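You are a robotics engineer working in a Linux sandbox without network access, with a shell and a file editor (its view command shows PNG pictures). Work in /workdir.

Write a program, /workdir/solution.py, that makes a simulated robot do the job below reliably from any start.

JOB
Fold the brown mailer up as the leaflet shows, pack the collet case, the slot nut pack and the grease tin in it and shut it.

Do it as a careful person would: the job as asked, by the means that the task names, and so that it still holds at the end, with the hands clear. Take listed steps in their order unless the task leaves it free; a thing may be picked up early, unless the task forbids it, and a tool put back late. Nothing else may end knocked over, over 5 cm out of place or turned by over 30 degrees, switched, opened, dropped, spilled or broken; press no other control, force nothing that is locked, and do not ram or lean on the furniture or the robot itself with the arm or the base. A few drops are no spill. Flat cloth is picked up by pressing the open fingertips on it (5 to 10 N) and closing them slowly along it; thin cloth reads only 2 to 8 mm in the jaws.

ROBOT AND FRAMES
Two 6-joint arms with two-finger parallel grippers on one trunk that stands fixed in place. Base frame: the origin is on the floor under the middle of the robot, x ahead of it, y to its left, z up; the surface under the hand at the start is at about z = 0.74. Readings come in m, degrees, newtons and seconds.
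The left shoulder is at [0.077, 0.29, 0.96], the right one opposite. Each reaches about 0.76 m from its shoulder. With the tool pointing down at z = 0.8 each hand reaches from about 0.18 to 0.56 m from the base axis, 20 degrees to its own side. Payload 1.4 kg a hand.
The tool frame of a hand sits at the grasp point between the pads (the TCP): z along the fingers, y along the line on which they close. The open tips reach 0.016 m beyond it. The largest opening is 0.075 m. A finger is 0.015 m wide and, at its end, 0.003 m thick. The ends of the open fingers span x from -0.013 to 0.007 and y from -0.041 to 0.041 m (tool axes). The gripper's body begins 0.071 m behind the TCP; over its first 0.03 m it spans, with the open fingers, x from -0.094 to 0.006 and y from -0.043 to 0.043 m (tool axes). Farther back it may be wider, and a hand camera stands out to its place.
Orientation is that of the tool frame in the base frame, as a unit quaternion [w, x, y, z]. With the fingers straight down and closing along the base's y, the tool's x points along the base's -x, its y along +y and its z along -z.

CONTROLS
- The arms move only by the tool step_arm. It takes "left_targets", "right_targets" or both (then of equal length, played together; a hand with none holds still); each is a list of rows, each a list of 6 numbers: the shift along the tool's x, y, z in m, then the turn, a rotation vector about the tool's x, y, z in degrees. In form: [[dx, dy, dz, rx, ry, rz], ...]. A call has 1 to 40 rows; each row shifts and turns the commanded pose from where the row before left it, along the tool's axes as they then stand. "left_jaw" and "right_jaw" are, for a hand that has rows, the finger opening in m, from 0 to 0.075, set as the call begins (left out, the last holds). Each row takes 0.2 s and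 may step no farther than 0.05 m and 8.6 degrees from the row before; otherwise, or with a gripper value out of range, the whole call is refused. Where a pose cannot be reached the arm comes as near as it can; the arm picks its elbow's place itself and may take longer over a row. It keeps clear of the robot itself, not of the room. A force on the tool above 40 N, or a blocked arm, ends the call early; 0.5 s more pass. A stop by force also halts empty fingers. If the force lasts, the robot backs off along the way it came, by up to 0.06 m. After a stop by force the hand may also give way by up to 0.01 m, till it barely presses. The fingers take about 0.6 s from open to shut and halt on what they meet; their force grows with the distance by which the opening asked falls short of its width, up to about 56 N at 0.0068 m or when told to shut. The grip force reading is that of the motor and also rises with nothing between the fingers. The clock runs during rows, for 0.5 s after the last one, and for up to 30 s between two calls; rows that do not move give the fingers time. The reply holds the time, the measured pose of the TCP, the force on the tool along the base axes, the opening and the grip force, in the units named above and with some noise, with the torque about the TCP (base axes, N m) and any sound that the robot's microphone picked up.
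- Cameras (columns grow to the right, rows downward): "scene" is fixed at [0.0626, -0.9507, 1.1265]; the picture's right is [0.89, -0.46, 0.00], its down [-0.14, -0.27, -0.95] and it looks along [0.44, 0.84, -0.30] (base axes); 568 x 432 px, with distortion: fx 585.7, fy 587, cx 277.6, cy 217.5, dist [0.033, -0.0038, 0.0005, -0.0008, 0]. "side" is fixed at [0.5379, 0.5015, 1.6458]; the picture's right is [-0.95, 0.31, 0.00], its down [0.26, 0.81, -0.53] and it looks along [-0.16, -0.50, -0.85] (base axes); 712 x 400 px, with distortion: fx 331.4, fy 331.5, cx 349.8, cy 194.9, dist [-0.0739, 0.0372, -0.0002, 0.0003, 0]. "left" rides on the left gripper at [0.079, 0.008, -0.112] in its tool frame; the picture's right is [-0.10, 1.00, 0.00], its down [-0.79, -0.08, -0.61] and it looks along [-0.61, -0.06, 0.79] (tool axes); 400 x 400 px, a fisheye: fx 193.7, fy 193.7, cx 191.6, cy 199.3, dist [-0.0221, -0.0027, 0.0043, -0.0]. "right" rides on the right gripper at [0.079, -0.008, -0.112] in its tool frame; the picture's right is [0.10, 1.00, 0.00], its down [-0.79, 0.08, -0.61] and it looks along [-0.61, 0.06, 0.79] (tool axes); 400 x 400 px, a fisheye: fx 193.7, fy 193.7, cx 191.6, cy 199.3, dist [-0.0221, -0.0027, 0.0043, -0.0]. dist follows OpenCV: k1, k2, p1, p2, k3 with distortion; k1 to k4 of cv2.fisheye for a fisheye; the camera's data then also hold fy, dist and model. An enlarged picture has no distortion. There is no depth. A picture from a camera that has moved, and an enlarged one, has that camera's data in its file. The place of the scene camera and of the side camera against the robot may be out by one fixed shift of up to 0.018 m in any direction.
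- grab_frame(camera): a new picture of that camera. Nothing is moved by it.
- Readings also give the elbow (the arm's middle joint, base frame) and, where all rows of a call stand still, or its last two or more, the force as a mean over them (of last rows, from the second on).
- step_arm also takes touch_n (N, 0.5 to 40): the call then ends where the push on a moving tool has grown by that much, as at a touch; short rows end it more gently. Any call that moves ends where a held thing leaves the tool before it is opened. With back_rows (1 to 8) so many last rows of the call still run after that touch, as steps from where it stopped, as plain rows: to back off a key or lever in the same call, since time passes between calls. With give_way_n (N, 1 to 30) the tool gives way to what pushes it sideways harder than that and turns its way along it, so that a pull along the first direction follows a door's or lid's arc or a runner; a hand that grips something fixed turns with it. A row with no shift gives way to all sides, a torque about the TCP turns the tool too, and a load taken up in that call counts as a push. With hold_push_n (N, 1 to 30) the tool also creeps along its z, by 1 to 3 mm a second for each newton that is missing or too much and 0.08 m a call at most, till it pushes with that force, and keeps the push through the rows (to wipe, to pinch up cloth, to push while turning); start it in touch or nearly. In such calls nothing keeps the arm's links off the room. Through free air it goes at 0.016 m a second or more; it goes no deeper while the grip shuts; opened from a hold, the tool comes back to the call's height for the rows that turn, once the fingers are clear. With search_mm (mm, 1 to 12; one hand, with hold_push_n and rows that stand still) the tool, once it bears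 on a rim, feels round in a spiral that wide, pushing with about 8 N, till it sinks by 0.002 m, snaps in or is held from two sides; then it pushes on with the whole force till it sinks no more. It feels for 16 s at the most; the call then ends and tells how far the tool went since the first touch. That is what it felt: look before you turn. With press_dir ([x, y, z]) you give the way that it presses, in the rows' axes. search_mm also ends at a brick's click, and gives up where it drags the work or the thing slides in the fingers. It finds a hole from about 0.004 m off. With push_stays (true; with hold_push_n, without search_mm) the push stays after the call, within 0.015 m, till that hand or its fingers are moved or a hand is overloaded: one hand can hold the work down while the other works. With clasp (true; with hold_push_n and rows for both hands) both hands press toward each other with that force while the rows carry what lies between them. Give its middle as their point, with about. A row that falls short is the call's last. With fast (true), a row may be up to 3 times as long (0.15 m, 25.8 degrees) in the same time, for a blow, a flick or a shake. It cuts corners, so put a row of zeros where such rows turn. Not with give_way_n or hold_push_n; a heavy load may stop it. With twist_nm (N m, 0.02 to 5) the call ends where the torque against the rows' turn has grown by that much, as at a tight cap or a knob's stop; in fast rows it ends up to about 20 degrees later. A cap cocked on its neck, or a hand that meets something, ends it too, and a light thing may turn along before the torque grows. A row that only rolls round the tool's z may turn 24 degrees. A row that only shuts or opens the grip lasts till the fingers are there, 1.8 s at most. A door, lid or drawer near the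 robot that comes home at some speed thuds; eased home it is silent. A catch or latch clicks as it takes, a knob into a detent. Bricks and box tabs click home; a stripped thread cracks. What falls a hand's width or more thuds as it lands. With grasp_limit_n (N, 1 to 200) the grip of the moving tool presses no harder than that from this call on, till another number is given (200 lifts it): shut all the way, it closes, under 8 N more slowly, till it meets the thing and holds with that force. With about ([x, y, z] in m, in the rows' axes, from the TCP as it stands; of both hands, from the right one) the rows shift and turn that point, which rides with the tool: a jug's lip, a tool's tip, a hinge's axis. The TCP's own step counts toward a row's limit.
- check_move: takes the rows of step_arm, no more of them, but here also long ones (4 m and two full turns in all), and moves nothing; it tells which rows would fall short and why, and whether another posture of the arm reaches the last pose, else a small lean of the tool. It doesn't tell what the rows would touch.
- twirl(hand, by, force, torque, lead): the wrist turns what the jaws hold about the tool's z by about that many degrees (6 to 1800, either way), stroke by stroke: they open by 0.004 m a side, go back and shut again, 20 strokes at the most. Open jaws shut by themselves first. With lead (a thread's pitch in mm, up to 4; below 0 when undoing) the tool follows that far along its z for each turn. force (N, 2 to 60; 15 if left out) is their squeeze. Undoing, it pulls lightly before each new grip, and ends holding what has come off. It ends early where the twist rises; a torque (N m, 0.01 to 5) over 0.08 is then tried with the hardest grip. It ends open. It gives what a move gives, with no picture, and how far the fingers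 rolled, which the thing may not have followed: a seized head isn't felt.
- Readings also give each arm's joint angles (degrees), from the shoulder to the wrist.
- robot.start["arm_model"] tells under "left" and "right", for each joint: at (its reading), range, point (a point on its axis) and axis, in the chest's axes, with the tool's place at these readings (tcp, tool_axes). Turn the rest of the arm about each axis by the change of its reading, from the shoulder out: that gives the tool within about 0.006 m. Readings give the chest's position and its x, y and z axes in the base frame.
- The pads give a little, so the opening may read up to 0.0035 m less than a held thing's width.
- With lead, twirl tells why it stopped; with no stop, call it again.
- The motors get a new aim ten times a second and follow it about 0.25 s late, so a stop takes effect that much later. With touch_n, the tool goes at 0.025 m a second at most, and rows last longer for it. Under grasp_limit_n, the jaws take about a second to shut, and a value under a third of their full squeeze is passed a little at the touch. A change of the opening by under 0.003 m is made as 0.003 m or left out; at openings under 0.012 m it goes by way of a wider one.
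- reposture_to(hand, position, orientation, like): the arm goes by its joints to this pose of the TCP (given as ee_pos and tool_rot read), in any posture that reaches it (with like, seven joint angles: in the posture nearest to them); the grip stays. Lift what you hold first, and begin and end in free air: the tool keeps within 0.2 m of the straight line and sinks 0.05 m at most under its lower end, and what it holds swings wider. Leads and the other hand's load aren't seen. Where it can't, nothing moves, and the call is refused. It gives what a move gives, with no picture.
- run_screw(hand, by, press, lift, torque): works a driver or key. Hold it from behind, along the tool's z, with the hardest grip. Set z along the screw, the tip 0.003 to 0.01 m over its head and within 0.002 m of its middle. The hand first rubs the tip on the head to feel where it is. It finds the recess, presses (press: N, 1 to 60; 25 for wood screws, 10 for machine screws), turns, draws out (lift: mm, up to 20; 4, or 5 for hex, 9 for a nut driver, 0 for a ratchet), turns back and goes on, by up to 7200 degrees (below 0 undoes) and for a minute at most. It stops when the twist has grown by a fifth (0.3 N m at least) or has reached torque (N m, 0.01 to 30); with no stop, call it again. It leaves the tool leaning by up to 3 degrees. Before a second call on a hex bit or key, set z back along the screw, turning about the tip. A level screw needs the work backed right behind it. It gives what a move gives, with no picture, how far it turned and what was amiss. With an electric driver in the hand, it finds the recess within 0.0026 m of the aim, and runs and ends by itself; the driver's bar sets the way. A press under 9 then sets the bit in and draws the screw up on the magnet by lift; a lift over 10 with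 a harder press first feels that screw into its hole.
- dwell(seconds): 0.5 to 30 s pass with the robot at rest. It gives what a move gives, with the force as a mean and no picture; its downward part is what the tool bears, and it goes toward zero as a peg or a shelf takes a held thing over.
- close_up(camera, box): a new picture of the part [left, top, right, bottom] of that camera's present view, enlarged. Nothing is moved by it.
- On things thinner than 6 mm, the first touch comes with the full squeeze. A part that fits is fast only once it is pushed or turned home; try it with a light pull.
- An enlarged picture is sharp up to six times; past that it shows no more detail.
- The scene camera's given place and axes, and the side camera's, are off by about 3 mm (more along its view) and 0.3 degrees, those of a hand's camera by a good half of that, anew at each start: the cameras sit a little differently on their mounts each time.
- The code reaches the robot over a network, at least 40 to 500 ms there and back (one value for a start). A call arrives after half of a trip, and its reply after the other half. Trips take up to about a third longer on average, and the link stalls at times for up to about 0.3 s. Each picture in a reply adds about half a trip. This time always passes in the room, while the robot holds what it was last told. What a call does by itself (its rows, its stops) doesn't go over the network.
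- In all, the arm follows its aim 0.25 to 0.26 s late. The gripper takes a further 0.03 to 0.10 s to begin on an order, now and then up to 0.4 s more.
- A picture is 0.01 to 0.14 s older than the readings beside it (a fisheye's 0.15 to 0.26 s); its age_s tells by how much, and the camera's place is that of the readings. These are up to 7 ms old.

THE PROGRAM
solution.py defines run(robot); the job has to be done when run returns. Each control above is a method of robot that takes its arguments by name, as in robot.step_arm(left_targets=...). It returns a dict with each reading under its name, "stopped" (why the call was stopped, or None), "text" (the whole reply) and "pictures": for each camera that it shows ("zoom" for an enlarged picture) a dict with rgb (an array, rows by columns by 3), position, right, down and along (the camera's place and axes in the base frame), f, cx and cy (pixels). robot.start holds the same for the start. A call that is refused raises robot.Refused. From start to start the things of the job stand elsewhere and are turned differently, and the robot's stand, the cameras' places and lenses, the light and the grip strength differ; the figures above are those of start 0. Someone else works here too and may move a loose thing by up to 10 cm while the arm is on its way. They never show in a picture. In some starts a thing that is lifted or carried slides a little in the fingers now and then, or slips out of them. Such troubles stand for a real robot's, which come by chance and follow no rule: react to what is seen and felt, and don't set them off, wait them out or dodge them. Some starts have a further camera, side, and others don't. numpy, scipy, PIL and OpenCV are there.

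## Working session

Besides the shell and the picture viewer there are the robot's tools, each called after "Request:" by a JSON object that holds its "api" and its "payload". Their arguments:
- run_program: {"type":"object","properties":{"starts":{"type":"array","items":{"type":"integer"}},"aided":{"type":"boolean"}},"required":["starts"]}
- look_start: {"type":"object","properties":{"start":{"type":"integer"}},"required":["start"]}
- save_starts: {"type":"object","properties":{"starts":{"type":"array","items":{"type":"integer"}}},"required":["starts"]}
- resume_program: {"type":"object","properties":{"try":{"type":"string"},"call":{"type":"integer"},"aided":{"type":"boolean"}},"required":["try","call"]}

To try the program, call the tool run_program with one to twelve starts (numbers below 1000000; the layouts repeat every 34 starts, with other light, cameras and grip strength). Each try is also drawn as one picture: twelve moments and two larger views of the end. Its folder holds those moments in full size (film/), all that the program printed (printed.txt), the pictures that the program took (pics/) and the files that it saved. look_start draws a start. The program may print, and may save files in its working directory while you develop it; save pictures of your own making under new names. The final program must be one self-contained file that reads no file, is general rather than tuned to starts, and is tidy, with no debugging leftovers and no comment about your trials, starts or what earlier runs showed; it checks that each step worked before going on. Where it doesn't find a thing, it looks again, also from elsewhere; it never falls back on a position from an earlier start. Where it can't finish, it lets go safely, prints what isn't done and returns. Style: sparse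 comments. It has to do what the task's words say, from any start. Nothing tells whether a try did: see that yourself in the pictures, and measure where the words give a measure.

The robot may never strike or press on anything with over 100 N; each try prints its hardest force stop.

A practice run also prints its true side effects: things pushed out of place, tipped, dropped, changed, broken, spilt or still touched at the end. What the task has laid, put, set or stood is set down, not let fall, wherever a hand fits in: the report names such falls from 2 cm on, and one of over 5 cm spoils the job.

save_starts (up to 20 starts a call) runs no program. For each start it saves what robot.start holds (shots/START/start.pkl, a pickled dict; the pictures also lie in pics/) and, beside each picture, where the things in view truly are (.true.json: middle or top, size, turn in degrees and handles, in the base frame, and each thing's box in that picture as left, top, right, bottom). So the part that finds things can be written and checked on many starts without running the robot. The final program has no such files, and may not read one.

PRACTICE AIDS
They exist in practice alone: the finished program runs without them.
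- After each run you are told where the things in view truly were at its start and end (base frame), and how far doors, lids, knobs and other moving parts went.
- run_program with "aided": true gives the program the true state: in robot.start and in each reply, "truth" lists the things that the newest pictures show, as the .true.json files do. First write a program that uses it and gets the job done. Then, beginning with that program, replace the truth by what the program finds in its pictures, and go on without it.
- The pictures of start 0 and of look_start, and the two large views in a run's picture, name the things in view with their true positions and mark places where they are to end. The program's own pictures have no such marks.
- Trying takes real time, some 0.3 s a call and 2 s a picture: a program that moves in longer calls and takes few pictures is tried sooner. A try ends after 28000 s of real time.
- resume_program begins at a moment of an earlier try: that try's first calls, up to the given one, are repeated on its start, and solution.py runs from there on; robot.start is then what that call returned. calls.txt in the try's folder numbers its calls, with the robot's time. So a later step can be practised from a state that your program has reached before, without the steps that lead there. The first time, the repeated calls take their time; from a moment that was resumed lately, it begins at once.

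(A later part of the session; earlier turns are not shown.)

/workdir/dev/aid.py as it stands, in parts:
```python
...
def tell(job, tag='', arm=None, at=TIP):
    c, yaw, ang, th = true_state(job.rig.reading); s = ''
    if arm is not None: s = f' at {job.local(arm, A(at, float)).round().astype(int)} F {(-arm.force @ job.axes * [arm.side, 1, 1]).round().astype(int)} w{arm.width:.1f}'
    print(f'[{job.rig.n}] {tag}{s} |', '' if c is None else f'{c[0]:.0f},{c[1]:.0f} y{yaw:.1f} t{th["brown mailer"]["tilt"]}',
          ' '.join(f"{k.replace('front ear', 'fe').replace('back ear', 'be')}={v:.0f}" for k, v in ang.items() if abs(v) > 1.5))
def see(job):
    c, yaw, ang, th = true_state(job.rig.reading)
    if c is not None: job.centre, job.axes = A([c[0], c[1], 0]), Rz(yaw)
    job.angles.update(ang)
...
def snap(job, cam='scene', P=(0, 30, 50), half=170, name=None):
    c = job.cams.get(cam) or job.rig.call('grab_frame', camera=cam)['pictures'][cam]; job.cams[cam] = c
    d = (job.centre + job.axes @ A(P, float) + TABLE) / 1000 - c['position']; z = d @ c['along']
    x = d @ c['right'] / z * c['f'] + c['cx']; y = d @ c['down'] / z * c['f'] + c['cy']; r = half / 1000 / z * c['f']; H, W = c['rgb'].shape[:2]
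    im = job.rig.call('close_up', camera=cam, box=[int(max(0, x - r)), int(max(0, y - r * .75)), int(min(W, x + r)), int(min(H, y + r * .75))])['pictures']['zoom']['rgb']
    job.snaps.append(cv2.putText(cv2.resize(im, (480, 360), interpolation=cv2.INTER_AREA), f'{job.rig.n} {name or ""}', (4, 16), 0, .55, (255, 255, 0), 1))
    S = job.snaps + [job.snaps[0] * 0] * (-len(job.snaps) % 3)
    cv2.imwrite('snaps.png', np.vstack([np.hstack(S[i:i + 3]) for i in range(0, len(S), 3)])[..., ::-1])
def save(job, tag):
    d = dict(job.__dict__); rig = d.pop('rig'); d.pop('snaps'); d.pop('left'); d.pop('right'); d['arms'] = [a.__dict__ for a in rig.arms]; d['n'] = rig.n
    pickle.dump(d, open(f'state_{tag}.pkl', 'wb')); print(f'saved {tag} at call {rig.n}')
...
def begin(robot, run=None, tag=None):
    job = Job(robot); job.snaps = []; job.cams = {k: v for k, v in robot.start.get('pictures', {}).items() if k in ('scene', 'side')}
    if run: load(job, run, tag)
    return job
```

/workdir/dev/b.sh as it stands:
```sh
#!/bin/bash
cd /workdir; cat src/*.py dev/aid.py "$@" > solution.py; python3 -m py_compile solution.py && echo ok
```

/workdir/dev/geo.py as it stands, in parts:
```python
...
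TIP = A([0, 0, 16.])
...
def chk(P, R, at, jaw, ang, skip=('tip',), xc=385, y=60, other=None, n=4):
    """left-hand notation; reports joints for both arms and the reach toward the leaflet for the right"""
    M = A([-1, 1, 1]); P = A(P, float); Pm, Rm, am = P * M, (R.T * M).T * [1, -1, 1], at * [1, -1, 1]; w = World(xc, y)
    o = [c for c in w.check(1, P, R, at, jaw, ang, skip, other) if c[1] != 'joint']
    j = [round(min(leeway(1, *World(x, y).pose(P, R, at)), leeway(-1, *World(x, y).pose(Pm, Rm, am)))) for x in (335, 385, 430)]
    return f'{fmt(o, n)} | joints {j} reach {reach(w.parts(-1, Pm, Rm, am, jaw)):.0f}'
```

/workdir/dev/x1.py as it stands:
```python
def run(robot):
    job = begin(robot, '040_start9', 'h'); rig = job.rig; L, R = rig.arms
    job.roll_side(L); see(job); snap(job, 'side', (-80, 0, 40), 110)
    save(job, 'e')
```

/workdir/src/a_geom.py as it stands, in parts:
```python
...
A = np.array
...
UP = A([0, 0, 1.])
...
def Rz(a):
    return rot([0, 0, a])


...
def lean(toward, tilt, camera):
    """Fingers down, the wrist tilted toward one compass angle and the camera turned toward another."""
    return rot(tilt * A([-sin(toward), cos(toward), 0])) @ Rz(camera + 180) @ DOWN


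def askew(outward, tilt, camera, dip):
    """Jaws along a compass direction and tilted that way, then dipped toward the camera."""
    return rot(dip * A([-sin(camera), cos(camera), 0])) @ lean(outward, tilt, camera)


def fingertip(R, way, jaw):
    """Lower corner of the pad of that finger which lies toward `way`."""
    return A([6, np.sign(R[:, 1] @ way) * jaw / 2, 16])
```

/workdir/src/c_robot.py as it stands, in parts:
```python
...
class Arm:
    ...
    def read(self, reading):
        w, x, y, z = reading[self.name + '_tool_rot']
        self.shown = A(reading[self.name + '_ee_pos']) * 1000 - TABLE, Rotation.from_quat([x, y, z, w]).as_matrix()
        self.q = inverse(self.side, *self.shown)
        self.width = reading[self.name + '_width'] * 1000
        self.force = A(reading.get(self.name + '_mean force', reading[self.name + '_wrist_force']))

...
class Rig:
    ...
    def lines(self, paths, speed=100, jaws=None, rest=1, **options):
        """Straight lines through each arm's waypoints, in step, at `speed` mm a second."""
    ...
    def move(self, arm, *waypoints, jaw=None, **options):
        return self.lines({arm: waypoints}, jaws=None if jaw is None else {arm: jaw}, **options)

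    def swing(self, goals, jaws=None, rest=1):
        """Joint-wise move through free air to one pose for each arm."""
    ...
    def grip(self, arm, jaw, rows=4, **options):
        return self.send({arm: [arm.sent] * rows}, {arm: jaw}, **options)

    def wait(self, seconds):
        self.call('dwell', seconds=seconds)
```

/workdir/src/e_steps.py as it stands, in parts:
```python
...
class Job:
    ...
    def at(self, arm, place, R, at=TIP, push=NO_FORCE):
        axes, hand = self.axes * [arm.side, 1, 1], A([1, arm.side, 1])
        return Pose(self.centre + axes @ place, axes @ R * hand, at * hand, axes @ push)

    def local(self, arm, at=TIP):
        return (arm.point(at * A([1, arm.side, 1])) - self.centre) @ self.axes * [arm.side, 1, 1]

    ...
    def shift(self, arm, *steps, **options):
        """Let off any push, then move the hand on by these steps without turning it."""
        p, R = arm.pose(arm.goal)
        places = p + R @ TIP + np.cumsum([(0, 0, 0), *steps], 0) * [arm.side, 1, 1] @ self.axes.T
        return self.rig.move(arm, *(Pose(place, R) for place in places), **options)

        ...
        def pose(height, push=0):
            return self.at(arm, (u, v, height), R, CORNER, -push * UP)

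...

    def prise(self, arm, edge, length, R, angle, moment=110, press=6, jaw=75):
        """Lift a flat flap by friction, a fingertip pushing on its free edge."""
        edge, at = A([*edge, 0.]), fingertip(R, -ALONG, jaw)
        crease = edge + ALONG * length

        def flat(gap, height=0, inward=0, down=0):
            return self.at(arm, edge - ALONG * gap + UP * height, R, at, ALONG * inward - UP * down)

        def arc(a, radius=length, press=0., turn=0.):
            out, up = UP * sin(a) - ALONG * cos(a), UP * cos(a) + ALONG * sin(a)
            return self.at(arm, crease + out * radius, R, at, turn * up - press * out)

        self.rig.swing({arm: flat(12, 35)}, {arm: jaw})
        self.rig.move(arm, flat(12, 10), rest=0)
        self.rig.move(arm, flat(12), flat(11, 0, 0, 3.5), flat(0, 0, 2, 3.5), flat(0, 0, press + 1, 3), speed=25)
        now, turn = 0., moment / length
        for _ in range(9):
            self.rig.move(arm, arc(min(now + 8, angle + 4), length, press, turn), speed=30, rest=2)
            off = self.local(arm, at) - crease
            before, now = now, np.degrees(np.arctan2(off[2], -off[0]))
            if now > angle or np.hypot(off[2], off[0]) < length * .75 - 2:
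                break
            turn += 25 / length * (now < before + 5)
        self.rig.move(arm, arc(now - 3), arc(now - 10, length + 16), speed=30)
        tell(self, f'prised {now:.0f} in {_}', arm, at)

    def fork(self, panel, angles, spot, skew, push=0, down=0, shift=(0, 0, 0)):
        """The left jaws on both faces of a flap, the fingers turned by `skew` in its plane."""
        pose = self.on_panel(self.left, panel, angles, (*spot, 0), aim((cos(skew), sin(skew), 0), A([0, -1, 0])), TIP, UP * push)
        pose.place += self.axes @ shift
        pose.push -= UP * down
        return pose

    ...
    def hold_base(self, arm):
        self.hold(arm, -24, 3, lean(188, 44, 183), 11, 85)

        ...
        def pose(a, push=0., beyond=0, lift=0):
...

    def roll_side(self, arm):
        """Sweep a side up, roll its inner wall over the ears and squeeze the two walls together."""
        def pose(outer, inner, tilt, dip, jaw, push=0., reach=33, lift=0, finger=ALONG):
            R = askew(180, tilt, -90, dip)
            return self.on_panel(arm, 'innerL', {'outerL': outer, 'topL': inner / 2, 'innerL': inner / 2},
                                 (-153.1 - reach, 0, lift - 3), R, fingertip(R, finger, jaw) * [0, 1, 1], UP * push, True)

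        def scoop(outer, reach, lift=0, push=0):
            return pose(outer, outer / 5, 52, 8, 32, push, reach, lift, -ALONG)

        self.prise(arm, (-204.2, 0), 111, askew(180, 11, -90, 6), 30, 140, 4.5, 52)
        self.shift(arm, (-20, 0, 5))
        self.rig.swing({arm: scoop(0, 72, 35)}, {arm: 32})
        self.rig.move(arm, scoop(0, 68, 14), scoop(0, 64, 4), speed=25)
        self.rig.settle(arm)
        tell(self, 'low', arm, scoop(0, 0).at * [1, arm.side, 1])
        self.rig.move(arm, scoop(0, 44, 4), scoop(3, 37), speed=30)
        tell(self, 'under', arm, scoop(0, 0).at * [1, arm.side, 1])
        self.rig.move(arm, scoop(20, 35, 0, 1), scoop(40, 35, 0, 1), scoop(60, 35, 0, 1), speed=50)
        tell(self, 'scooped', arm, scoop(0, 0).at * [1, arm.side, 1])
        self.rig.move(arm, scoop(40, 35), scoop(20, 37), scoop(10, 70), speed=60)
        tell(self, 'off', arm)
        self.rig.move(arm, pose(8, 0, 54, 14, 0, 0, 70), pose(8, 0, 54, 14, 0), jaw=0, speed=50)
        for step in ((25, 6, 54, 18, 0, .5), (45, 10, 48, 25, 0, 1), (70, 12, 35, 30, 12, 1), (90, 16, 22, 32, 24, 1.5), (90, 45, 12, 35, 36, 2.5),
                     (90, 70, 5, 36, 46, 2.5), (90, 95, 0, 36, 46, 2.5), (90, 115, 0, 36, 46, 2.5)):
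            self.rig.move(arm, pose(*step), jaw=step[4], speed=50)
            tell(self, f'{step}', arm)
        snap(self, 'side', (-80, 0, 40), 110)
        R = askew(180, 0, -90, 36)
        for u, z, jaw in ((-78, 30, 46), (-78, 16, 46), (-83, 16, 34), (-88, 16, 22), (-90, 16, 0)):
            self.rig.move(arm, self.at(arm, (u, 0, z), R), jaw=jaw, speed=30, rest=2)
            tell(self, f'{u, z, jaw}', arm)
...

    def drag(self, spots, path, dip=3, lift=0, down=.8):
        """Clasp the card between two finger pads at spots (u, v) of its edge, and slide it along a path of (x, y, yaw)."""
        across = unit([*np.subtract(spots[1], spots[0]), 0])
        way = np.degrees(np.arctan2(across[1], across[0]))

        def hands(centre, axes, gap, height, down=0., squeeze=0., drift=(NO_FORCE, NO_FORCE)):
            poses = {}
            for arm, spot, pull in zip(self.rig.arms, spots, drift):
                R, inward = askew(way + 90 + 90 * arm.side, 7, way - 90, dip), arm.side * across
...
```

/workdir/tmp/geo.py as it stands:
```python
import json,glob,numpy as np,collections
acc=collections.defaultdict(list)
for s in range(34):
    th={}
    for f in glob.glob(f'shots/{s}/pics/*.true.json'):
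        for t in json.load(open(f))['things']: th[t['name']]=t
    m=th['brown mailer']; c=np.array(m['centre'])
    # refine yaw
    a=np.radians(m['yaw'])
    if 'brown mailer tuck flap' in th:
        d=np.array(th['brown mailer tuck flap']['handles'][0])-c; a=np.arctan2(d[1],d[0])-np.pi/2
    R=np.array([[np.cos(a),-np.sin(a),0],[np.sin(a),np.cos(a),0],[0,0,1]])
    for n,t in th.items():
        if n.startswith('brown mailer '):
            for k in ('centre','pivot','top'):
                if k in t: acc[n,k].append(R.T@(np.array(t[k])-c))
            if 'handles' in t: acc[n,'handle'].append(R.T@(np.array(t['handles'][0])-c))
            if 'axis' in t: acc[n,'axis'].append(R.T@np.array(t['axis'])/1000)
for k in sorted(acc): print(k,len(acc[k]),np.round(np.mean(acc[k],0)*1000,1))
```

Request:
{"api": "resume_program", "payload": {"try": "040_start9", "call": 122, "aided": true}}

```text
start 9: the program ran to its end; ended at 378 s after 36 calls; force stops 0; side effects: mailer is still touched; picture: runs/041_start9/film.png
truly, at the start (base frame, m): brown mailer middle [0.358, 0.008, 0.741], turned -91.0 degrees; collet case middle [0.331, -0.247, 0.75], turned 106.0 degrees; brown mailer inside top [0.362, 0.008, 0.743], turned -91.0 degrees; slot nut pack middle [0.457, -0.354, 0.751], turned -76.0 degrees; grease tin middle [0.347, 0.286, 0.749], turned -118.0 degrees; brown mailer right inner wall middle [0.354, -0.171, 0.741], turned to 0.0 degrees (shut 90.0, open 0.0); brown mailer right wall top middle [0.354, -0.142, 0.741], turned to 0.0 degrees (shut 90.0, open 0.0); brown mailer left front ear middle [0.281, 0.123, 0.741], turned to -0.0 degrees (shut 90.0, open 0.0); brown mailer left outer wall middle [0.361, 0.128, 0.741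], turned to -0.0 degrees (shut 90.0, open 0.0); brown mailer left wall top middle [0.361, 0.158, 0.741], turned to 0.0 degrees (shut 90.0, open 0.0); brown mailer right outer wall middle [0.355, -0.112, 0.741], turned to -0.0 degrees (shut 90.0, open 0.0); brown mailer left inner wall middle [0.362, 0.187, 0.741], turned to 0.0 degrees (shut 90.0, open 0.0); brown mailer front wall middle [0.278, 0.01, 0.741], turned to 0.0 degrees (shut 90.0, open 0.0); brown mailer right front ear middle [0.276, -0.104, 0.741], turned to -0.0 degrees (shut 90.0, open 0.0); brown mailer right back ear middle [0.434, -0.107, 0.741], turned to 0.0 degrees (shut 90.0, open 0.0); brown mailer left back ear middle [0.44, 0.12, 0.741], turned to 0.0 degrees (shut 90.0, open 0.0)
truly, at the end (base frame, m): brown mailer middle [0.398, 0.035, 0.741], turned -88.0 degrees; collet case middle [0.331, -0.247, 0.75], turned 106.0 degrees; brown mailer inside top [0.402, 0.035, 0.743], turned -88.0 degrees; slot nut pack middle [0.457, -0.354, 0.751], turned -76.0 degrees; grease tin middle [0.347, 0.286, 0.749], turned -118.0 degrees; brown mailer back wall middle [0.461, 0.038, 0.767], turned to 70.6 degrees (shut 90.0, open 0.0); brown mailer left front ear middle [0.358, 0.126, 0.771], turned to 83.7 degrees (shut 90.0, open 0.0); brown mailer front wall middle [0.339, 0.033, 0.767], turned to 77.6 degrees (shut 90.0, open 0.0); brown mailer right front ear middle [0.365, -0.059, 0.771], turned to 83.2 degrees (shut 90.0, open 0.0); brown mailer right back ear middle [0.443, -0.058, 0.773], turned to 79.0 degrees (shut 90.0, open 0.0); brown mailer right outer wall middle [0.403, -0.085, 0.742], turned to 0.5 degrees (shut 90.0, open 0.0); brown mailer left back ear middle [0.435, 0.131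, 0.773], turned to 78.9 degrees (shut 90.0, open 0.0); brown mailer left outer wall middle [0.394, 0.155, 0.742], turned to 0.1 degrees (shut 90.0, open 0.0); brown mailer right wall top middle [0.404, -0.114, 0.742], turned to 1.0 degrees (shut 90.0, open 0.0); brown mailer left wall top middle [0.393, 0.185, 0.742], turned to -0.1 degrees (shut 90.0, open 0.0); brown mailer left lid wing middle [0.484, 0.14, 0.842], turned to -0.6 degrees (shut 90.0, open 0.0)
truly, parts that move: brown mailer right inner wall turns from 90 (shut) to 0 (open) degrees: 0 at the start, 0 to 0.1 on the way, 0.1 at the end; brown mailer right wall top turns from 90 (shut) to 0 (open) degrees: 0 at the start, 0 to 1.1 on the way, 1 at the end; brown mailer left front ear turns from 90 (shut) to 0 (open) degrees: -0 at the start, -0 to 91.2 on the way, 83.7 at the end; brown mailer left outer wall turns from 90 (shut) to 0 (open) degrees: -0 at the start, -0 to 10.2 on the way, 0.1 at the end; brown mailer left wall top turns from 90 (shut) to 0 (open) degrees: 0 at the start, -0.2 to 7.6 on the way, -0.1 at the end; brown mailer right outer wall turns from 90 (shut) to 0 (open) degrees: -0 at the start, -0 to 0.6 on the way, 0.5 at the end; brown mailer left inner wall turns from 90 (shut) to 0 (open) degrees: 0 at the start, -0.2 to 6.8 on the way, -0.1 at the end; brown mailer front wall turns from 90 (shut) to 0 (open) degrees: 0 at the start, 0 to 77.8 on the way, 77.6 at the end
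[129] prised 30 in 2 at [-213   -1   46] F [0 0 0] w52.4 | 398,35 y-87.8 t0 front=78 back=71 feL=84 beL=79 feR=83 beR=79
[135] low at [-217    1    3] F [-1  0  1] w32.4 | 398,35 y-87.8 t0 front=78 back=71 feL=84 feR=83 beR=79
[136] under at [-204    7    3] F [6 0 0] w32.6 | 398,35 y-87.8 t0 front=78 back=71 feL=84 beL=79 feR=83 beR=79
[137] scooped at [-134   -1   89] F [ 1 -1  0] w32.4 | 398,35 y-87.8 t0 front=78 back=71 feL=84 beL=79 feR=83 beR=79
[138] off at [-213   -2   37] F [ 0  1 -1] w32.4 | 398,35 y-87.8 t0 front=78 back=71 feL=84 feR=83 beR=79
[140] (25, 6, 54, 18, 0, 0.5) at [-178   -1   43] F [1 0 1] w0.0 | 398,35 y-87.8 t0 front=78 back=71 feL=84 beL=79 feR=83 beR=79
[141] (45, 10, 48, 25, 0, 1) at [-155   -1   75] F [ 0 -1  0] w0.0 | 398,35 y-88.0 t0 front=78 back=71 feL=84 beL=79 feR=83 beR=79
[142] (70, 12, 35, 30, 12, 1) at [-123    1   91] F [ 1 -1  1] w12.0 | 398,35 y-88.0 t0 front=78 back=71 feL=84 beL=79 feR=83 beR=79
[143] (90, 16, 22, 32, 24, 1.5) at [-93   1  93] F [1 0 1] w24.0 | 398,35 y-87.8 t0 front=78 back=71 feL=84 beL=79 feR=83 beR=79
[144] (90, 45, 12, 35, 36, 2.5) at [-85  -6  79] F [0 0 0] w36.0 | 398,35 y-87.8 t0 front=78 back=71 feL=84 beL=79 feR=83 beR=79
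[145] (90, 70, 5, 36, 46, 2.5) at [-86  -9  65] F [ 2  1 -1] w46.0 | 398,35 y-87.8 t0 front=78 back=71 feL=84 beL=79 feR=83 beR=79
[146] (90, 95, 0, 36, 46, 2.5) at [-89 -11  51] F [ 1  1 -1] w46.0 | 398,35 y-88.0 t0 front=78 back=71 feL=84 beL=79 feR=83 beR=79
[147] (90, 115, 0, 36, 46, 2.5) at [-93 -12  39] F [ 0  1 -1] w46.0 | 398,35 y-87.8 t0 front=78 back=71 feL=84 beL=79 feR=83 beR=79
[149] (-78, 30, 46) at [-83  -2  30] F [ 1  0 -1] w46.0 | 398,35 y-88.0 t0 front=78 back=71 feL=84 beL=79 feR=83 beR=79
[150] (-78, 16, 46) at [-82   0  18] F [ 1 -1 -1] w46.0 | 398,35 y-87.8 t0 front=78 back=71 feL=84 beL=79 feR=83 beR=79
[151] (-83, 16, 34) at [-84  -3  16] F [-1  0  1] w34.0 | 398,35 y-87.8 t0 front=78 back=71 feL=84 beL=79 feR=83 beR=79
[152] (-88, 16, 22) at [-89   0  18] F [-1  0  0] w22.0 | 398,35 y-87.8 t0 front=78 back=71 feL=84 beL=79 feR=83 beR=79
[153] (-90, 16, 0) at [-90   0  18] F [-1 -1  0] w1.9 | 398,35 y-87.8 t0 front=78 back=71 feL=91 beL=79 feR=83 beR=79
[154] shut at [-90   0  18] F [-1 -1  0] w1.9 | 398,35 y-87.8 t0 front=78 back=71 feL=91 beL=79 feR=83 beR=79
[157] out at [-92 -22  87] F [ 1 -1  0] w29.9 | 398,35 y-87.8 t0 front=78 back=71 feL=84 beL=79 feR=83 beR=79
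saved e at call 158
```

```bash
cd /workdir; python3 - <<'E'
s=open('/workdir/src/e_steps.py').read()
a=s.index("        now, turn = 0., moment / length"); b=s.index("    def fork(")
s=s[:a]+'''        self.rig.move(arm, *(arc(a, length, press, moment / length * min(1, a / give)) for a in np.arange(8, angle + 1, 8)), speed=40, rest=1)
        off = self.local(arm, at) - crease
        now = np.degrees(np.arctan2(off[2], -off[0]))
        tell(self, f'prised {now:.0f} r{np.hypot(off[0], off[2]):.0f}', arm, at)
        self.rig.move(arm, arc(now - 3), arc(now - 10, length + 16), speed=40)
        tell(self, f'let go', arm, at)

'''+s[b:]
s=s.replace("press=6, jaw=75):","press=6, jaw=75, give=12):")
s=s.replace("self.prise(arm, (-204.2, 0), 111, askew(180, 11, -90, 6), 30, 140, 4.5, 52)","self.prise(arm, (-204.2, 0), 54, Rz(6) @ askew(180, 11, -90, 8), 56, 125, 7, 52, 24)")
s=s.replace("""        self.rig.move(arm, scoop(20, 35, 0, 1)""","""        if self.local(arm, scoop(0, 0).at * [1, arm.side, 1])[0] < -199: return
        self.rig.move(arm, scoop(20, 35, 0, 1)""")
open('/workdir/src/e_steps.py','w').write(s)
E
dev/b.sh dev/x1.py
```

```text
ok
```

Request:
{"api": "resume_program", "payload": {"try": "040_start9", "call": 122, "aided": true}}

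```text
start 9: the program ran to its end; ended at 376 s after 34 calls; force stops 0; side effects: none; picture: runs/042_start9/film.png
truly, at the start (base frame, m): brown mailer middle [0.358, 0.008, 0.741], turned -91.0 degrees; collet case middle [0.331, -0.247, 0.75], turned 106.0 degrees; brown mailer inside top [0.362, 0.008, 0.743], turned -91.0 degrees; slot nut pack middle [0.457, -0.354, 0.751], turned -76.0 degrees; grease tin middle [0.347, 0.286, 0.749], turned -118.0 degrees; brown mailer right inner wall middle [0.354, -0.171, 0.741], turned to 0.0 degrees (shut 90.0, open 0.0); brown mailer right wall top middle [0.354, -0.142, 0.741], turned to 0.0 degrees (shut 90.0, open 0.0); brown mailer left front ear middle [0.281, 0.123, 0.741], turned to -0.0 degrees (shut 90.0, open 0.0); brown mailer left outer wall middle [0.361, 0.128, 0.741], turned to -0.0 degrees (shut 90.0, open 0.0); brown mailer left wall top middle [0.361, 0.158, 0.741], turned to 0.0 degrees (shut 90.0, open 0.0); brown mailer right outer wall middle [0.355, -0.112, 0.741], turned to -0.0 degrees (shut 90.0, open 0.0); brown mailer left inner wall middle [0.362, 0.187, 0.741], turned to 0.0 degrees (shut 90.0, open 0.0); brown mailer front wall middle [0.278, 0.01, 0.741], turned to 0.0 degrees (shut 90.0, open 0.0); brown mailer right front ear middle [0.276, -0.104, 0.741], turned to -0.0 degrees (shut 90.0, open 0.0); brown mailer right back ear middle [0.434, -0.107, 0.741], turned to 0.0 degrees (shut 90.0, open 0.0); brown mailer left back ear middle [0.44, 0.12, 0.741], turned to 0.0 degrees (shut 90.0, open 0.0)
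truly, at the end (base frame, m): brown mailer middle [0.382, 0.039, 0.741], turned -84.0 degrees; collet case middle [0.331, -0.247, 0.75], turned 106.0 degrees; brown mailer inside top [0.386, 0.039, 0.743], turned -84.0 degrees; slot nut pack middle [0.457, -0.354, 0.751], turned -76.0 degrees; grease tin middle [0.347, 0.286, 0.749], turned -118.0 degrees; brown mailer left inner wall middle [0.371, 0.144, 0.803], turned to 67.7 degrees (shut 90.0, open 0.0); brown mailer back wall middle [0.443, 0.045, 0.767], turned to 73.8 degrees (shut 90.0, open 0.0); brown mailer left wall top middle [0.368, 0.165, 0.786], turned to 30.0 degrees (shut 90.0, open 0.0); brown mailer right back ear middle [0.431, -0.051, 0.772], turned to 78.8 degrees (shut 90.0, open 0.0); brown mailer left front ear middle [0.336, 0.127, 0.771], turned to 83.7 degrees (shut 90.0, open 0.0); brown mailer left outer wall middle [0.37, 0.148, 0.762], turned to 50.7 degrees (shut 90.0, open 0.0); brown mailer left back ear middle [0.411, 0.137, 0.772], turned to 79.1 degrees (shut 90.0, open 0.0); brown mailer right front ear middle [0.357, -0.058, 0.771], turned to 83.0 degrees (shut 90.0, open 0.0); brown mailer front wall middle [0.323, 0.032, 0.767], turned to 78.7 degrees (shut 90.0, open 0.0); brown mailer right outer wall middle [0.395, -0.081, 0.742], turned to 0.9 degrees (shut 90.0, open 0.0); brown mailer left lid wing middle [0.455, 0.148, 0.844], turned to -0.6 degrees (shut 90.0, open 0.0)
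truly, parts that move: brown mailer right inner wall turns from 90 (shut) to 0 (open) degrees: 0 at the start, 0 to 0.1 on the way, 0.1 at the end; brown mailer right wall top turns from 90 (shut) to 0 (open) degrees: 0 at the start, 0 to 1.1 on the way, 1.1 at the end; brown mailer left front ear turns from 90 (shut) to 0 (open) degrees: -0 at the start, -0 to 96.8 on the way, 83.7 at the end; brown mailer left outer wall turns from 90 (shut) to 0 (open) degrees: -0 at the start, -0 to 91.7 on the way, 50.7 at the end; brown mailer left wall top turns from 90 (shut) to 0 (open) degrees: 0 at the start, 0 to 62.4 on the way, 30 at the end; brown mailer right outer wall turns from 90 (shut) to 0 (open) degrees: -0 at the start, -0 to 0.9 on the way, 0.9 at the end; brown mailer left inner wall turns from 90 (shut) to 0 (open) degrees: 0 at the start, 0 to 118.1 on the way, 67.7 at the end; brown mailer front wall turns from 90 (shut) to 0 (open) degrees: 0 at the start, 0 to 78.7 on the way, 78.7 at the end
 [ 1 -2  1] w0.0 | 398,35 y-87.8 t0 front=78 back=71 feL=84 beL=79 outerL=26 topL=10 innerL=6 feR=83 beR=79
[139] (45, 10, 48, 25, 0, 1) at [-157   -1   72] F [1 0 1] w0.0 | 398,35 y-87.8 t0 front=78 back=71 feL=84 beL=79 outerL=42 topL=14 innerL=8 feR=83 beR=79
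[140] (70, 12, 35, 30, 12, 1) at [-127    0   87] F [ 2 -1  0] w11.9 | 398,35 y-87.9 t0 front=78 back=71 feL=84 beL=79 outerL=63 topL=18 innerL=11 feR=83 beR=79
[141] (90, 16, 22, 32, 24, 1.5) at [-96   0  92] F [ 1 -1  0] w23.9 | 398,35 y-88.0 t0 front=78 back=71 feL=88 beL=88 outerL=86 topL=18 innerL=11 feR=83 beR=79
[142] (90, 45, 12, 35, 36, 2.5) at [-84  -1  84] F [ 1  1 -2] w35.8 | 398,35 y-87.9 t0 front=78 back=71 feL=93 beL=94 outerL=91 topL=29 innerL=18 feR=83 beR=79
[143] (90, 70, 5, 36, 46, 2.5) at [-79  -2  72] F [ 0  1 -2] w45.8 | 398,35 y-87.9 t0 front=78 back=71 feL=97 beL=100 outerL=92 topL=50 innerL=19 feR=83 beR=79
[144] (90, 95, 0, 36, 46, 2.5) at [-78  -3  59] F [ 1  1 -3] w45.8 | 398,35 y-88.0 t0 front=78 back=71 feL=93 beL=99 outerL=89 topL=62 innerL=31 feR=83 beR=79
[145] (90, 115, 0, 36, 46, 2.5) at [-82  -3  47] F [ 0  1 -3] w45.8 | 398,35 y-87.9 t0 front=78 back=71 feL=93 beL=97 outerL=90 topL=50 innerL=66 feR=83 beR=79
[147] (-78, 30, 46) at [-74   6  39] F [ 0  0 -3] w46.0 | 398,35 y-88.0 t0 front=78 back=71 feL=89 beL=92 outerL=89 topL=49 innerL=72 feR=83 beR=79
[148] (-78, 16, 46) at [-73   9  27] F [ 1  0 -4] w46.2 | 398,35 y-88.0 t0 front=78 back=71 feL=89 beL=90 outerL=88 topL=44 innerL=86 feR=83 beR=79
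  [149] stopped: stopped in row 3 (left hand): the held thing left the tool; the commanded pose is now the measured one
[149] (-83, 16, 34) at [-78  11  28] F [ 1  0 -3] w35.0 | 399,35 y-88.0 t0 front=78 back=71 feL=89 beL=89 outerL=89 topL=33 innerL=108 feR=83 beR=79
[150] (-88, 16, 22) at [-80  11  27] F [ 0  2 -9] w26.3 | 400,33 y-87.8 t0 front=78 back=72 feL=90 beL=89 outerL=90 topL=34 innerL=114 feR=83 beR=79
[151] (-90, 16, 0) at [-82  12  28] F [ 0  0 -3] w20.6 | 400,32 y-88.2 t0 front=78 back=72 feL=90 beL=90 outerL=90 topL=38 innerL=118 feR=83 beR=79
[152] shut at [-83  12  27] F [ 0 -1 -2] w18.2 | 400,32 y-88.2 t0 front=78 back=73 feL=90 beL=90 outerL=90 topL=42 innerL=118 feR=83 beR=79
  [155] stopped: stopped in row 5 (left hand): the held thing left the tool; the commanded pose is now the measured one
[155] out at [-93 -18  75] F [0 0 1] w29.8 | 382,39 y-83.9 t0 front=79 back=74 feL=84 beL=80 outerL=54 topL=30 innerL=70 feR=83 beR=79
saved e at call 156
```

```bash
cd /workdir; head -8 runs/042_start9/printed.txt
```

```text
[126] prised 51 r53 at [-184   -3   41] F [ 5  0 -1] w52.7 | 398,35 y-88.0 t0 front=78 back=71 feL=84 beL=79 topL=28 innerL=20 feR=83 beR=79
[127] let go at [-206    0   45] F [ 0 -2  1] w52.4 | 398,35 y-87.8 t0 front=78 back=71 feL=84 beL=79 topL=10 innerL=5 feR=83 beR=79
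[133] low at [-218    5    3] F [1 1 1] w32.4 | 398,35 y-87.8 t0 front=78 back=71 beL=79 topL=10 innerL=5 feR=83 beR=79
[134] under at [-191   -2    4] F [1 1 1] w32.4 | 398,35 y-87.8 t0 front=78 back=71 feL=84 beL=79 topL=10 innerL=6 feR=83 beR=79
[135] scooped at [-135   -2   85] F [ 2 -1  0] w32.4 | 398,35 y-88.0 t0 front=78 back=71 feL=84 beL=79 outerL=52 topL=19 innerL=11 feR=83 beR=79
[136] off at [-212   -2   37] F [-1  0 -2] w32.4 | 398,35 y-87.8 t0 front=78 back=71 feL=84 outerL=19 topL=10 innerL=6 feR=83 beR=79
[138] (25, 6, 54, 18, 0, 0.5) at [-178    0   44] F [ 1 -2  1] w0.0 | 398,35 y-87.8 t0 front=78 back=71 feL=84 beL=79 outerL=26 topL=10 innerL=6 feR=83 beR=79
[139] (45, 10, 48, 25, 0, 1) at [-157   -1   72] F [1 0 1] w0.0 | 398,35 y-87.8 t0 front=78 back=71 feL=84 beL=79 outerL=42 topL=14 innerL=8 feR=83 beR=79
```

View /workdir/runs/042_start9/snaps.png

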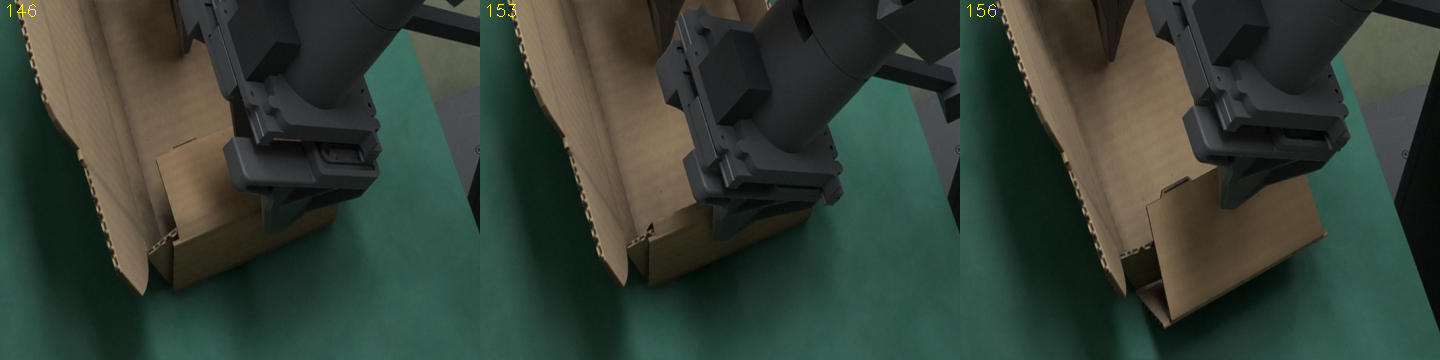

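```bash
cd /workdir; cat > tmp/s2.py <<'E'
exec(open('/workdir/dev/geo.py').read())
base={'front':78,'back':71,'lid':0,'front earL':84,'back earL':80,'front earR':84,'back earR':80}
for b,v,z in ((71,150,190),(71,150,230),(95,38,190)):
  for x in ((200,15,190),(180,10,180)):
    R=lean(*x); print(b,x,chk((-30,v,z),R,fingertip(R,A([0,1,0]),75),75,dict(base,back=b),('tip',)))
for v in (-80,-50):
    R=lean(180,25,180); print(chk((-55,v,40),R,TIP,0,dict(base,front=78 if v<-60 else 92),('tip',)))
    R=lean(180,25,180); print(chk((-55,v,40),R,fingertip(R,A([0,-1,0]),50),50,dict(base,front=78 if v<-60 else 92),('tip',)))
E
python3 tmp/s2.py
```

```text
71 (200, 15, 190) fp-tuck 28, fm-tuck 40, fm-lid 53, fp-lid 64 | joints [-31, -60, -89] reach -326
71 (180, 10, 180) fp-tuck 29, fm-tuck 43, fm-lid 56, fp-lid 65 | joints [-46, -76, -106] reach -328
71 (200, 15, 190) fp-tuck 52, fm-tuck 60, fm-lid 89, fp-lid 97 | joints [-46, -75, -104] reach -347
71 (180, 10, 180) fp-tuck 53, fm-tuck 63, fm-lid 93, fp-lid 98 | joints [-61, -91, -121] reach -350
95 (200, 15, 190) fp-tuck -1, fp-lid 39, body-tuck 58, fp-wingL 66 | joints [24, 18, 0] reach -439
95 (180, 10, 180) fp-tuck -0, fp-lid 40, body-tuck 59, fp-wingL 67 | joints [14, 5, -37] reach -418
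fp-front 7, fm-front 14, fp-front earL 20, fm-front earL 24 | joints [31, 42, 52] reach -140
fm-front 14, fp-front earL 27, fm-front earL 29, fp-front 32 | joints [37, 48, 56] reach -123
fm-front -1, fp-front 1, fm-front earL 18, fp-front earL 18 | joints [37, 49, 55] reach -110
fm-front -1, fm-front earL 24, fp-back earL 34, fp-front earL 35 | joints [44, 55, 54] reach -93
```

```bash
cd /workdir; cat > tmp/s2.py <<'E'
exec(open('/workdir/dev/geo.py').read())
base={'front':78,'back':71,'lid':0,'front earL':84,'back earL':80,'front earR':84,'back earR':80}
for x in ((180,68,180),(195,68,195),(205,65,205)):
  for b,u,v,z in ((71,-150,110,112),(71,-108,110,112),(95,-108,46,116)):
    R=lean(*x); print(b,x,chk((u,v,z),R,fingertip(R,A([0,1,0]),75)*[0,1,1],75,dict(base,back=b),('tip',)))
E
python3 tmp/s2.py
```

```text
71 (180, 68, 180) fp-wingL 29, fm-wingL 63, cam-table 69, fp-lid 71 | joints [2, 5, 7] reach 43
71 (180, 68, 180) fp-wingL 9, fp-lid 30, fp-tuck 38, fm-wingL 52 | joints [19, 20, 20] reach 43
95 (180, 68, 180) fp-wingL 0, fp-lid 28, fp-tuck 40, body-wingL 51 | joints [17, 19, 20] reach -24
71 (195, 68, 195) fp-wingL 28, fm-wingL 55, cam-table 69, fm-back earL 70 | joints [21, 21, 21] reach 25
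71 (195, 68, 195) fp-wingL 6, fp-lid 30, fp-tuck 38, body-wingL 49 | joints [24, 24, 24] reach 5
95 (195, 68, 195) fp-wingL -1, fp-lid 28, fp-tuck 39, body-wingL 50 | joints [24, 24, 24] reach -62
71 (205, 65, 205) fp-wingL 27, fm-wingL 50, fm-back earL 63, fm-lid 65 | joints [29, 30, 30] reach 16
71 (205, 65, 205) fp-wingL 2, fp-lid 29, fp-tuck 36, body-wingL 48 | joints [33, 34, 34] reach -25
95 (205, 65, 205) fp-wingL -1, fp-lid 27, fp-tuck 37, body-wingL 50 | joints [19, 30, 35] reach -92
```

```bash
cd /workdir; python3 - <<'E'
s=open('/workdir/src/e_steps.py').read()
a=s.index("    def roll_side(")
s=s[:a]+'''    def erect(self):
        """Folding the ears has leant both walls outward: nudge them upright again."""
        L, R = self.rig.arms
        hook, poke = lean(195, 66, 195), lean(180, 25, 180)

        def stage(u, v, front, height=40):
            return (self.at(L, (u, v, 114), hook, fingertip(hook, A([0, 1, 0]), 75) * [0, 1, 1]),
                    self.at(R, (-55, front, height), poke, fingertip(poke, A([0, -1, 0]), 50) * [0, 1, 1]))

        self.rig.swing(dict(zip((L, R), stage(-165, 118, -82, 90))), {L: 75, R: 50})
        for stages in ([(-108, 118, -82), (-108, 50, -55)], [(-108, 75, -70), (-108, 100, -82), (-165, 100, -82, 90)]):
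            self.rig.lines(dict(zip((L, R), zip(*(stage(*s) for s in stages)))), speed=60)
            tell(self, 'erect', L)

'''+s[a:]
a=s.index("        for step in ((25, 6, 54"); b=s.index("    def drag(")
s=s[:a]+'''        self.rig.move(arm, pose(25, 10, 54, 18, 0, .5), pose(45, 16, 48, 25, 0, 1), speed=50)
        for step in ((70, 24, 35, 30, 12, 1), (90, 30, 22, 32, 24, 1.5), (90, 55, 12, 35, 36, 3, 26),
                     (90, 80, 5, 36, 44, 3.5, 24), (90, 105, 0, 36, 46, 3.5, 26), (90, 130, 0, 36, 46, 3, 32), (90, 145, 0, 36, 40, 3, 36)):
            self.rig.move(arm, pose(*step), jaw=step[4], speed=50)
            tell(self, f'{step}', arm)
        R = askew(180, 0, -90, 36)
        self.rig.move(arm, self.at(arm, (-90, 0, 18), R, TIP, -2 * UP), jaw=0, speed=30, rest=4)
        tell(self, 'shut', arm)
        self.rig.wait(2)
        tell(self, 'shut', arm)
        snap(self, 'side', (-80, 0, 40), 110)
        self.rig.grip(arm, 30)
        self.shift(arm, (0, -20, 70))
        tell(self, 'out', arm)

'''+s[b:]
s=s.replace("        tell(self, 'low', arm, scoop(0, 0).at * [1, arm.side, 1])\n","").replace("        tell(self, 'off', arm)\n","")
open('/workdir/src/e_steps.py','w').write(s)
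E
cat > dev/x1.py <<'E'
def run(robot):
    job = begin(robot, '038_start9', 'dright'); rig = job.rig; L, R = rig.arms
    job.erect(); see(job)
    job.hold_base(R); save(job, 'h')
    job.roll_side(L); see(job); snap(job, 'side', (-80, 0, 40), 110)
    save(job, 'e')
E
dev/b.sh dev/x1.py
```

```text
ok
```

Request:
{"api": "resume_program", "payload": {"try": "038_start9", "call": 119, "aided": true}}

```text
start 9: the program ran to its end; ended at 379 s after 35 calls; force stops 0; side effects: mailer is still touched; picture: runs/043_start9/film.png
truly, at the start (base frame, m): brown mailer middle [0.358, 0.008, 0.741], turned -91.0 degrees; collet case middle [0.331, -0.247, 0.75], turned 106.0 degrees; brown mailer inside top [0.362, 0.008, 0.743], turned -91.0 degrees; slot nut pack middle [0.457, -0.354, 0.751], turned -76.0 degrees; grease tin middle [0.347, 0.286, 0.749], turned -118.0 degrees; brown mailer right inner wall middle [0.354, -0.171, 0.741], turned to 0.0 degrees (shut 90.0, open 0.0); brown mailer right wall top middle [0.354, -0.142, 0.741], turned to 0.0 degrees (shut 90.0, open 0.0); brown mailer left front ear middle [0.281, 0.123, 0.741], turned to -0.0 degrees (shut 90.0, open 0.0); brown mailer left outer wall middle [0.361, 0.128, 0.741], turned to -0.0 degrees (shut 90.0, open 0.0); brown mailer left wall top middle [0.361, 0.158, 0.741], turned to 0.0 degrees (shut 90.0, open 0.0); brown mailer right outer wall middle [0.355, -0.112, 0.741], turned to -0.0 degrees (shut 90.0, open 0.0); brown mailer left inner wall middle [0.362, 0.187, 0.741], turned to 0.0 degrees (shut 90.0, open 0.0); brown mailer front wall middle [0.278, 0.01, 0.741], turned to 0.0 degrees (shut 90.0, open 0.0); brown mailer right front ear middle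 [0.276, -0.104, 0.741], turned to -0.0 degrees (shut 90.0, open 0.0); brown mailer right back ear middle [0.434, -0.107, 0.741], turned to 0.0 degrees (shut 90.0, open 0.0); brown mailer left back ear middle [0.44, 0.12, 0.741], turned to 0.0 degrees (shut 90.0, open 0.0)
truly, at the end (base frame, m): brown mailer middle [0.399, 0.035, 0.741], turned -87.0 degrees; collet case middle [0.331, -0.247, 0.75], turned 106.0 degrees; brown mailer inside top [0.403, 0.035, 0.743], turned -87.0 degrees; slot nut pack middle [0.457, -0.354, 0.751], turned -76.0 degrees; grease tin middle [0.347, 0.286, 0.749], turned -118.0 degrees; brown mailer left inner wall middle [0.394, 0.137, 0.8], turned to 69.0 degrees (shut 90.0, open 0.0); brown mailer back wall middle [0.458, 0.038, 0.768], turned to 79.6 degrees (shut 90.0, open 0.0); brown mailer front wall middle [0.342, 0.032, 0.767], turned to 81.6 degrees (shut 90.0, open 0.0); brown mailer right back ear middle [0.44, -0.057, 0.77], turned to 79.0 degrees (shut 90.0, open 0.0); brown mailer right front ear middle [0.37, -0.059, 0.77], turned to 83.2 degrees (shut 90.0, open 0.0); brown mailer left wall top middle [0.392, 0.161, 0.786], turned to 36.7 degrees (shut 90.0, open 0.0); brown mailer left front ear middle [0.36, 0.125, 0.77], turned to 83.7 degrees (shut 90.0, open 0.0); brown mailer left outer wall middle [0.393, 0.145, 0.762], turned to 51.3 degrees (shut 90.0, open 0.0); brown mailer right outer wall middle [0.406, -0.085, 0.742], turned to 0.5 degrees (shut 90.0, open 0.0); brown mailer left back ear middle [0.43, 0.131, 0.77], turned to 79.1 degrees (shut 90.0, open 0.0); brown mailer left lid wing middle [0.466, 0.14, 0.846], turned to 2.2 degrees (shut 90.0, open 0.0)
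truly, parts that move: brown mailer right inner wall turns from 90 (shut) to 0 (open) degrees: 0 at the start, 0 to 0.1 on the way, 0.1 at the end; brown mailer right wall top turns from 90 (shut) to 0 (open) degrees: 0 at the start, 0 to 1.1 on the way, 1.1 at the end; brown mailer left front ear turns from 90 (shut) to 0 (open) degrees: -0 at the start, -0 to 90.3 on the way, 83.7 at the end; brown mailer left outer wall turns from 90 (shut) to 0 (open) degrees: -0 at the start, -0 to 90.5 on the way, 51.3 at the end; brown mailer left wall top turns from 90 (shut) to 0 (open) degrees: 0 at the start, 0 to 70.2 on the way, 36.7 at the end; brown mailer right outer wall turns from 90 (shut) to 0 (open) degrees: -0 at the start, -0 to 0.6 on the way, 0.5 at the end; brown mailer left inner wall turns from 90 (shut) to 0 (open) degrees: 0 at the start, 0 to 120 on the way, 69 at the end; brown mailer front wall turns from 90 (shut) to 0 (open) degrees: 0 at the start, 0 to 85.5 on the way, 81.6 at the end
[121] erect at [-101   18  118] F [ 0 -1  0] w75.0 | 399,35 y-86.9 t0 front=86 back=90 feL=84 beL=79 wingL=3 feR=83 beR=79
[122] erect at [-157   62  114] F [-1  1  0] w75.0 | 399,35 y-86.9 t0 front=83 back=80 beL=79 wingL=2 feR=83 beR=79
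saved h at call 125
[129] prised 50 r53 at [-184   -2   41] F [ 6  0 -3] w52.4 | 399,35 y-86.9 t0 front=83 back=80 feL=84 beL=79 wingL=2 topL=30 innerL=19 feR=83 beR=79
[130] let go at [-206   -1   46] F [-1 -1  0] w52.0 | 399,35 y-86.9 t0 front=83 back=80 feL=84 beL=79 wingL=2 topL=10 innerL=4 feR=83 beR=79
[137] under at [-191   -2    4] F [ 2 -2  2] w32.0 | 399,35 y-86.8 t0 front=82 back=80 feL=84 beL=79 topL=11 innerL=5 feR=83 beR=79
[138] scooped at [-136   -3   86] F [ 1 -1  1] w32.2 | 399,35 y-86.7 t0 front=82 back=80 feL=84 beL=79 wingL=2 outerL=51 topL=21 innerL=11 feR=83 beR=79
[142] (70, 24, 35, 30, 12, 1) at [-120    0   89] F [ 1 -1  0] w11.9 | 399,35 y-86.8 t0 front=82 back=78 feL=84 beL=82 wingL=2 outerL=66 topL=20 innerL=11 feR=83 beR=79
[143] (90, 30, 22, 32, 24, 1.5) at [-90  -1  88] F [1 2 0] w23.9 | 399,35 y-86.7 t0 front=82 back=77 feL=89 beL=89 wingL=2 outerL=90 topL=20 innerL=10 feR=83 beR=79
[144] (90, 55, 12, 35, 36, 3, 26) at [-82  -1  78] F [ 1  2 -2] w35.9 | 399,35 y-86.7 t0 front=82 back=77 feL=90 beL=92 wingL=2 outerL=90 topL=38 innerL=18 feR=83 beR=79
[145] (90, 80, 5, 36, 44, 3.5, 24) at [-85  -2  65] F [ 0  0 -3] w43.9 | 399,35 y-86.8 t0 front=82 back=77 feL=88 beL=88 wingL=2 outerL=86 topL=67 innerL=18 feR=83 beR=79
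[146] (90, 105, 0, 36, 46, 3.5, 26) at [-89  -3  56] F [ 0  1 -5] w47.0 | 399,35 y-86.6 t0 front=82 back=77 feL=88 beL=88 wingL=2 outerL=83 topL=70 innerL=35 feR=83 beR=79
[147] (90, 130, 0, 36, 46, 3, 32) at [-91  -4  38] F [-1 -1 -3] w47.0 | 399,35 y-86.8 t0 front=82 back=78 feL=89 beL=89 wingL=2 outerL=88 topL=64 innerL=74 feR=83 beR=79
[148] (90, 145, 0, 36, 40, 3, 36) at [-91  -2  30] F [ 0  0 -3] w40.1 | 399,35 y-86.7 t0 front=82 back=78 feL=89 beL=89 wingL=2 outerL=88 topL=62 innerL=87 feR=83 beR=79
[149] shut at [-91  -1  27] F [  2   8 -17] w8.2 | 399,35 y-86.7 t0 front=82 back=80 feL=90 beL=90 wingL=2 outerL=90 topL=60 innerL=120 feR=83 beR=79
[150] shut at [-91  -1  27] F [  1   6 -15] w8.2 | 399,35 y-86.7 t0 front=82 back=81 feL=90 beL=90 wingL=2 outerL=90 topL=59 innerL=120 feR=83 beR=79
[153] out at [-91 -19  89] F [0 0 0] w30.1 | 399,35 y-86.7 t0 front=82 back=80 feL=84 beL=79 wingL=2 outerL=51 topL=37 innerL=69 feR=83 beR=79
saved e at call 154
```

```bash
cd /workdir; python3 - <<'E'
s=open('/workdir/src/e_steps.py').read()
a=s.index("        for step in ((70, 24, 35"); b=s.index("        snap(self, 'side', (-80")
s=s[:a]+'''        for step in ((70, 24, 35, 30, 12, 1, 28), (88, 30, 22, 32, 24, 1.5, 24), (85, 60, 15, 35, 36, 4, 20), (70, 92, 12, 36, 46, 5, 20), (62, 118, 12, 36, 46, 5.5, 20),
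                     (75, 112, 5, 36, 46, 4, 22), (90, 110, 0, 36, 46, 3.5, 26), (90, 130, 0, 36, 46, 3, 32), (90, 145, 0, 36, 40, 3, 36)):
            self.rig.move(arm, pose(*step), jaw=step[4], speed=50)
            tell(self, f'{step}', arm)
        R = askew(180, 0, -90, 36)
        save(self, 'p')
        self.rig.move(arm, self.at(arm, (-90, 0, 26), R, TIP, -2 * UP), jaw=0, speed=30, rest=8, grasp_limit_n=8)
        tell(self, 'shut', arm)
        self.rig.move(arm, self.at(arm, (-90, 0, 18), R, TIP, -6 * UP), speed=30, rest=4)
        tell(self, 'down', arm)
        self.rig.grip(arm, 0, grasp_limit_n=200)
        tell(self, 'hard', arm)
        self.rig.grip(arm, 0, grasp_limit_n=5)
        tell(self, 'soft', arm)
'''+s[b:]
open('/workdir/src/e_steps.py','w').write(s)
E
cat > dev/x1.py <<'E'
def run(robot):
    job = begin(robot, '043_start9', 'h'); rig = job.rig; L, R = rig.arms
    job.roll_side(L); see(job); snap(job, 'side', (-80, 0, 40), 110)
    save(job, 'e')
E
dev/b.sh dev/x1.py
```

```text
ok
```

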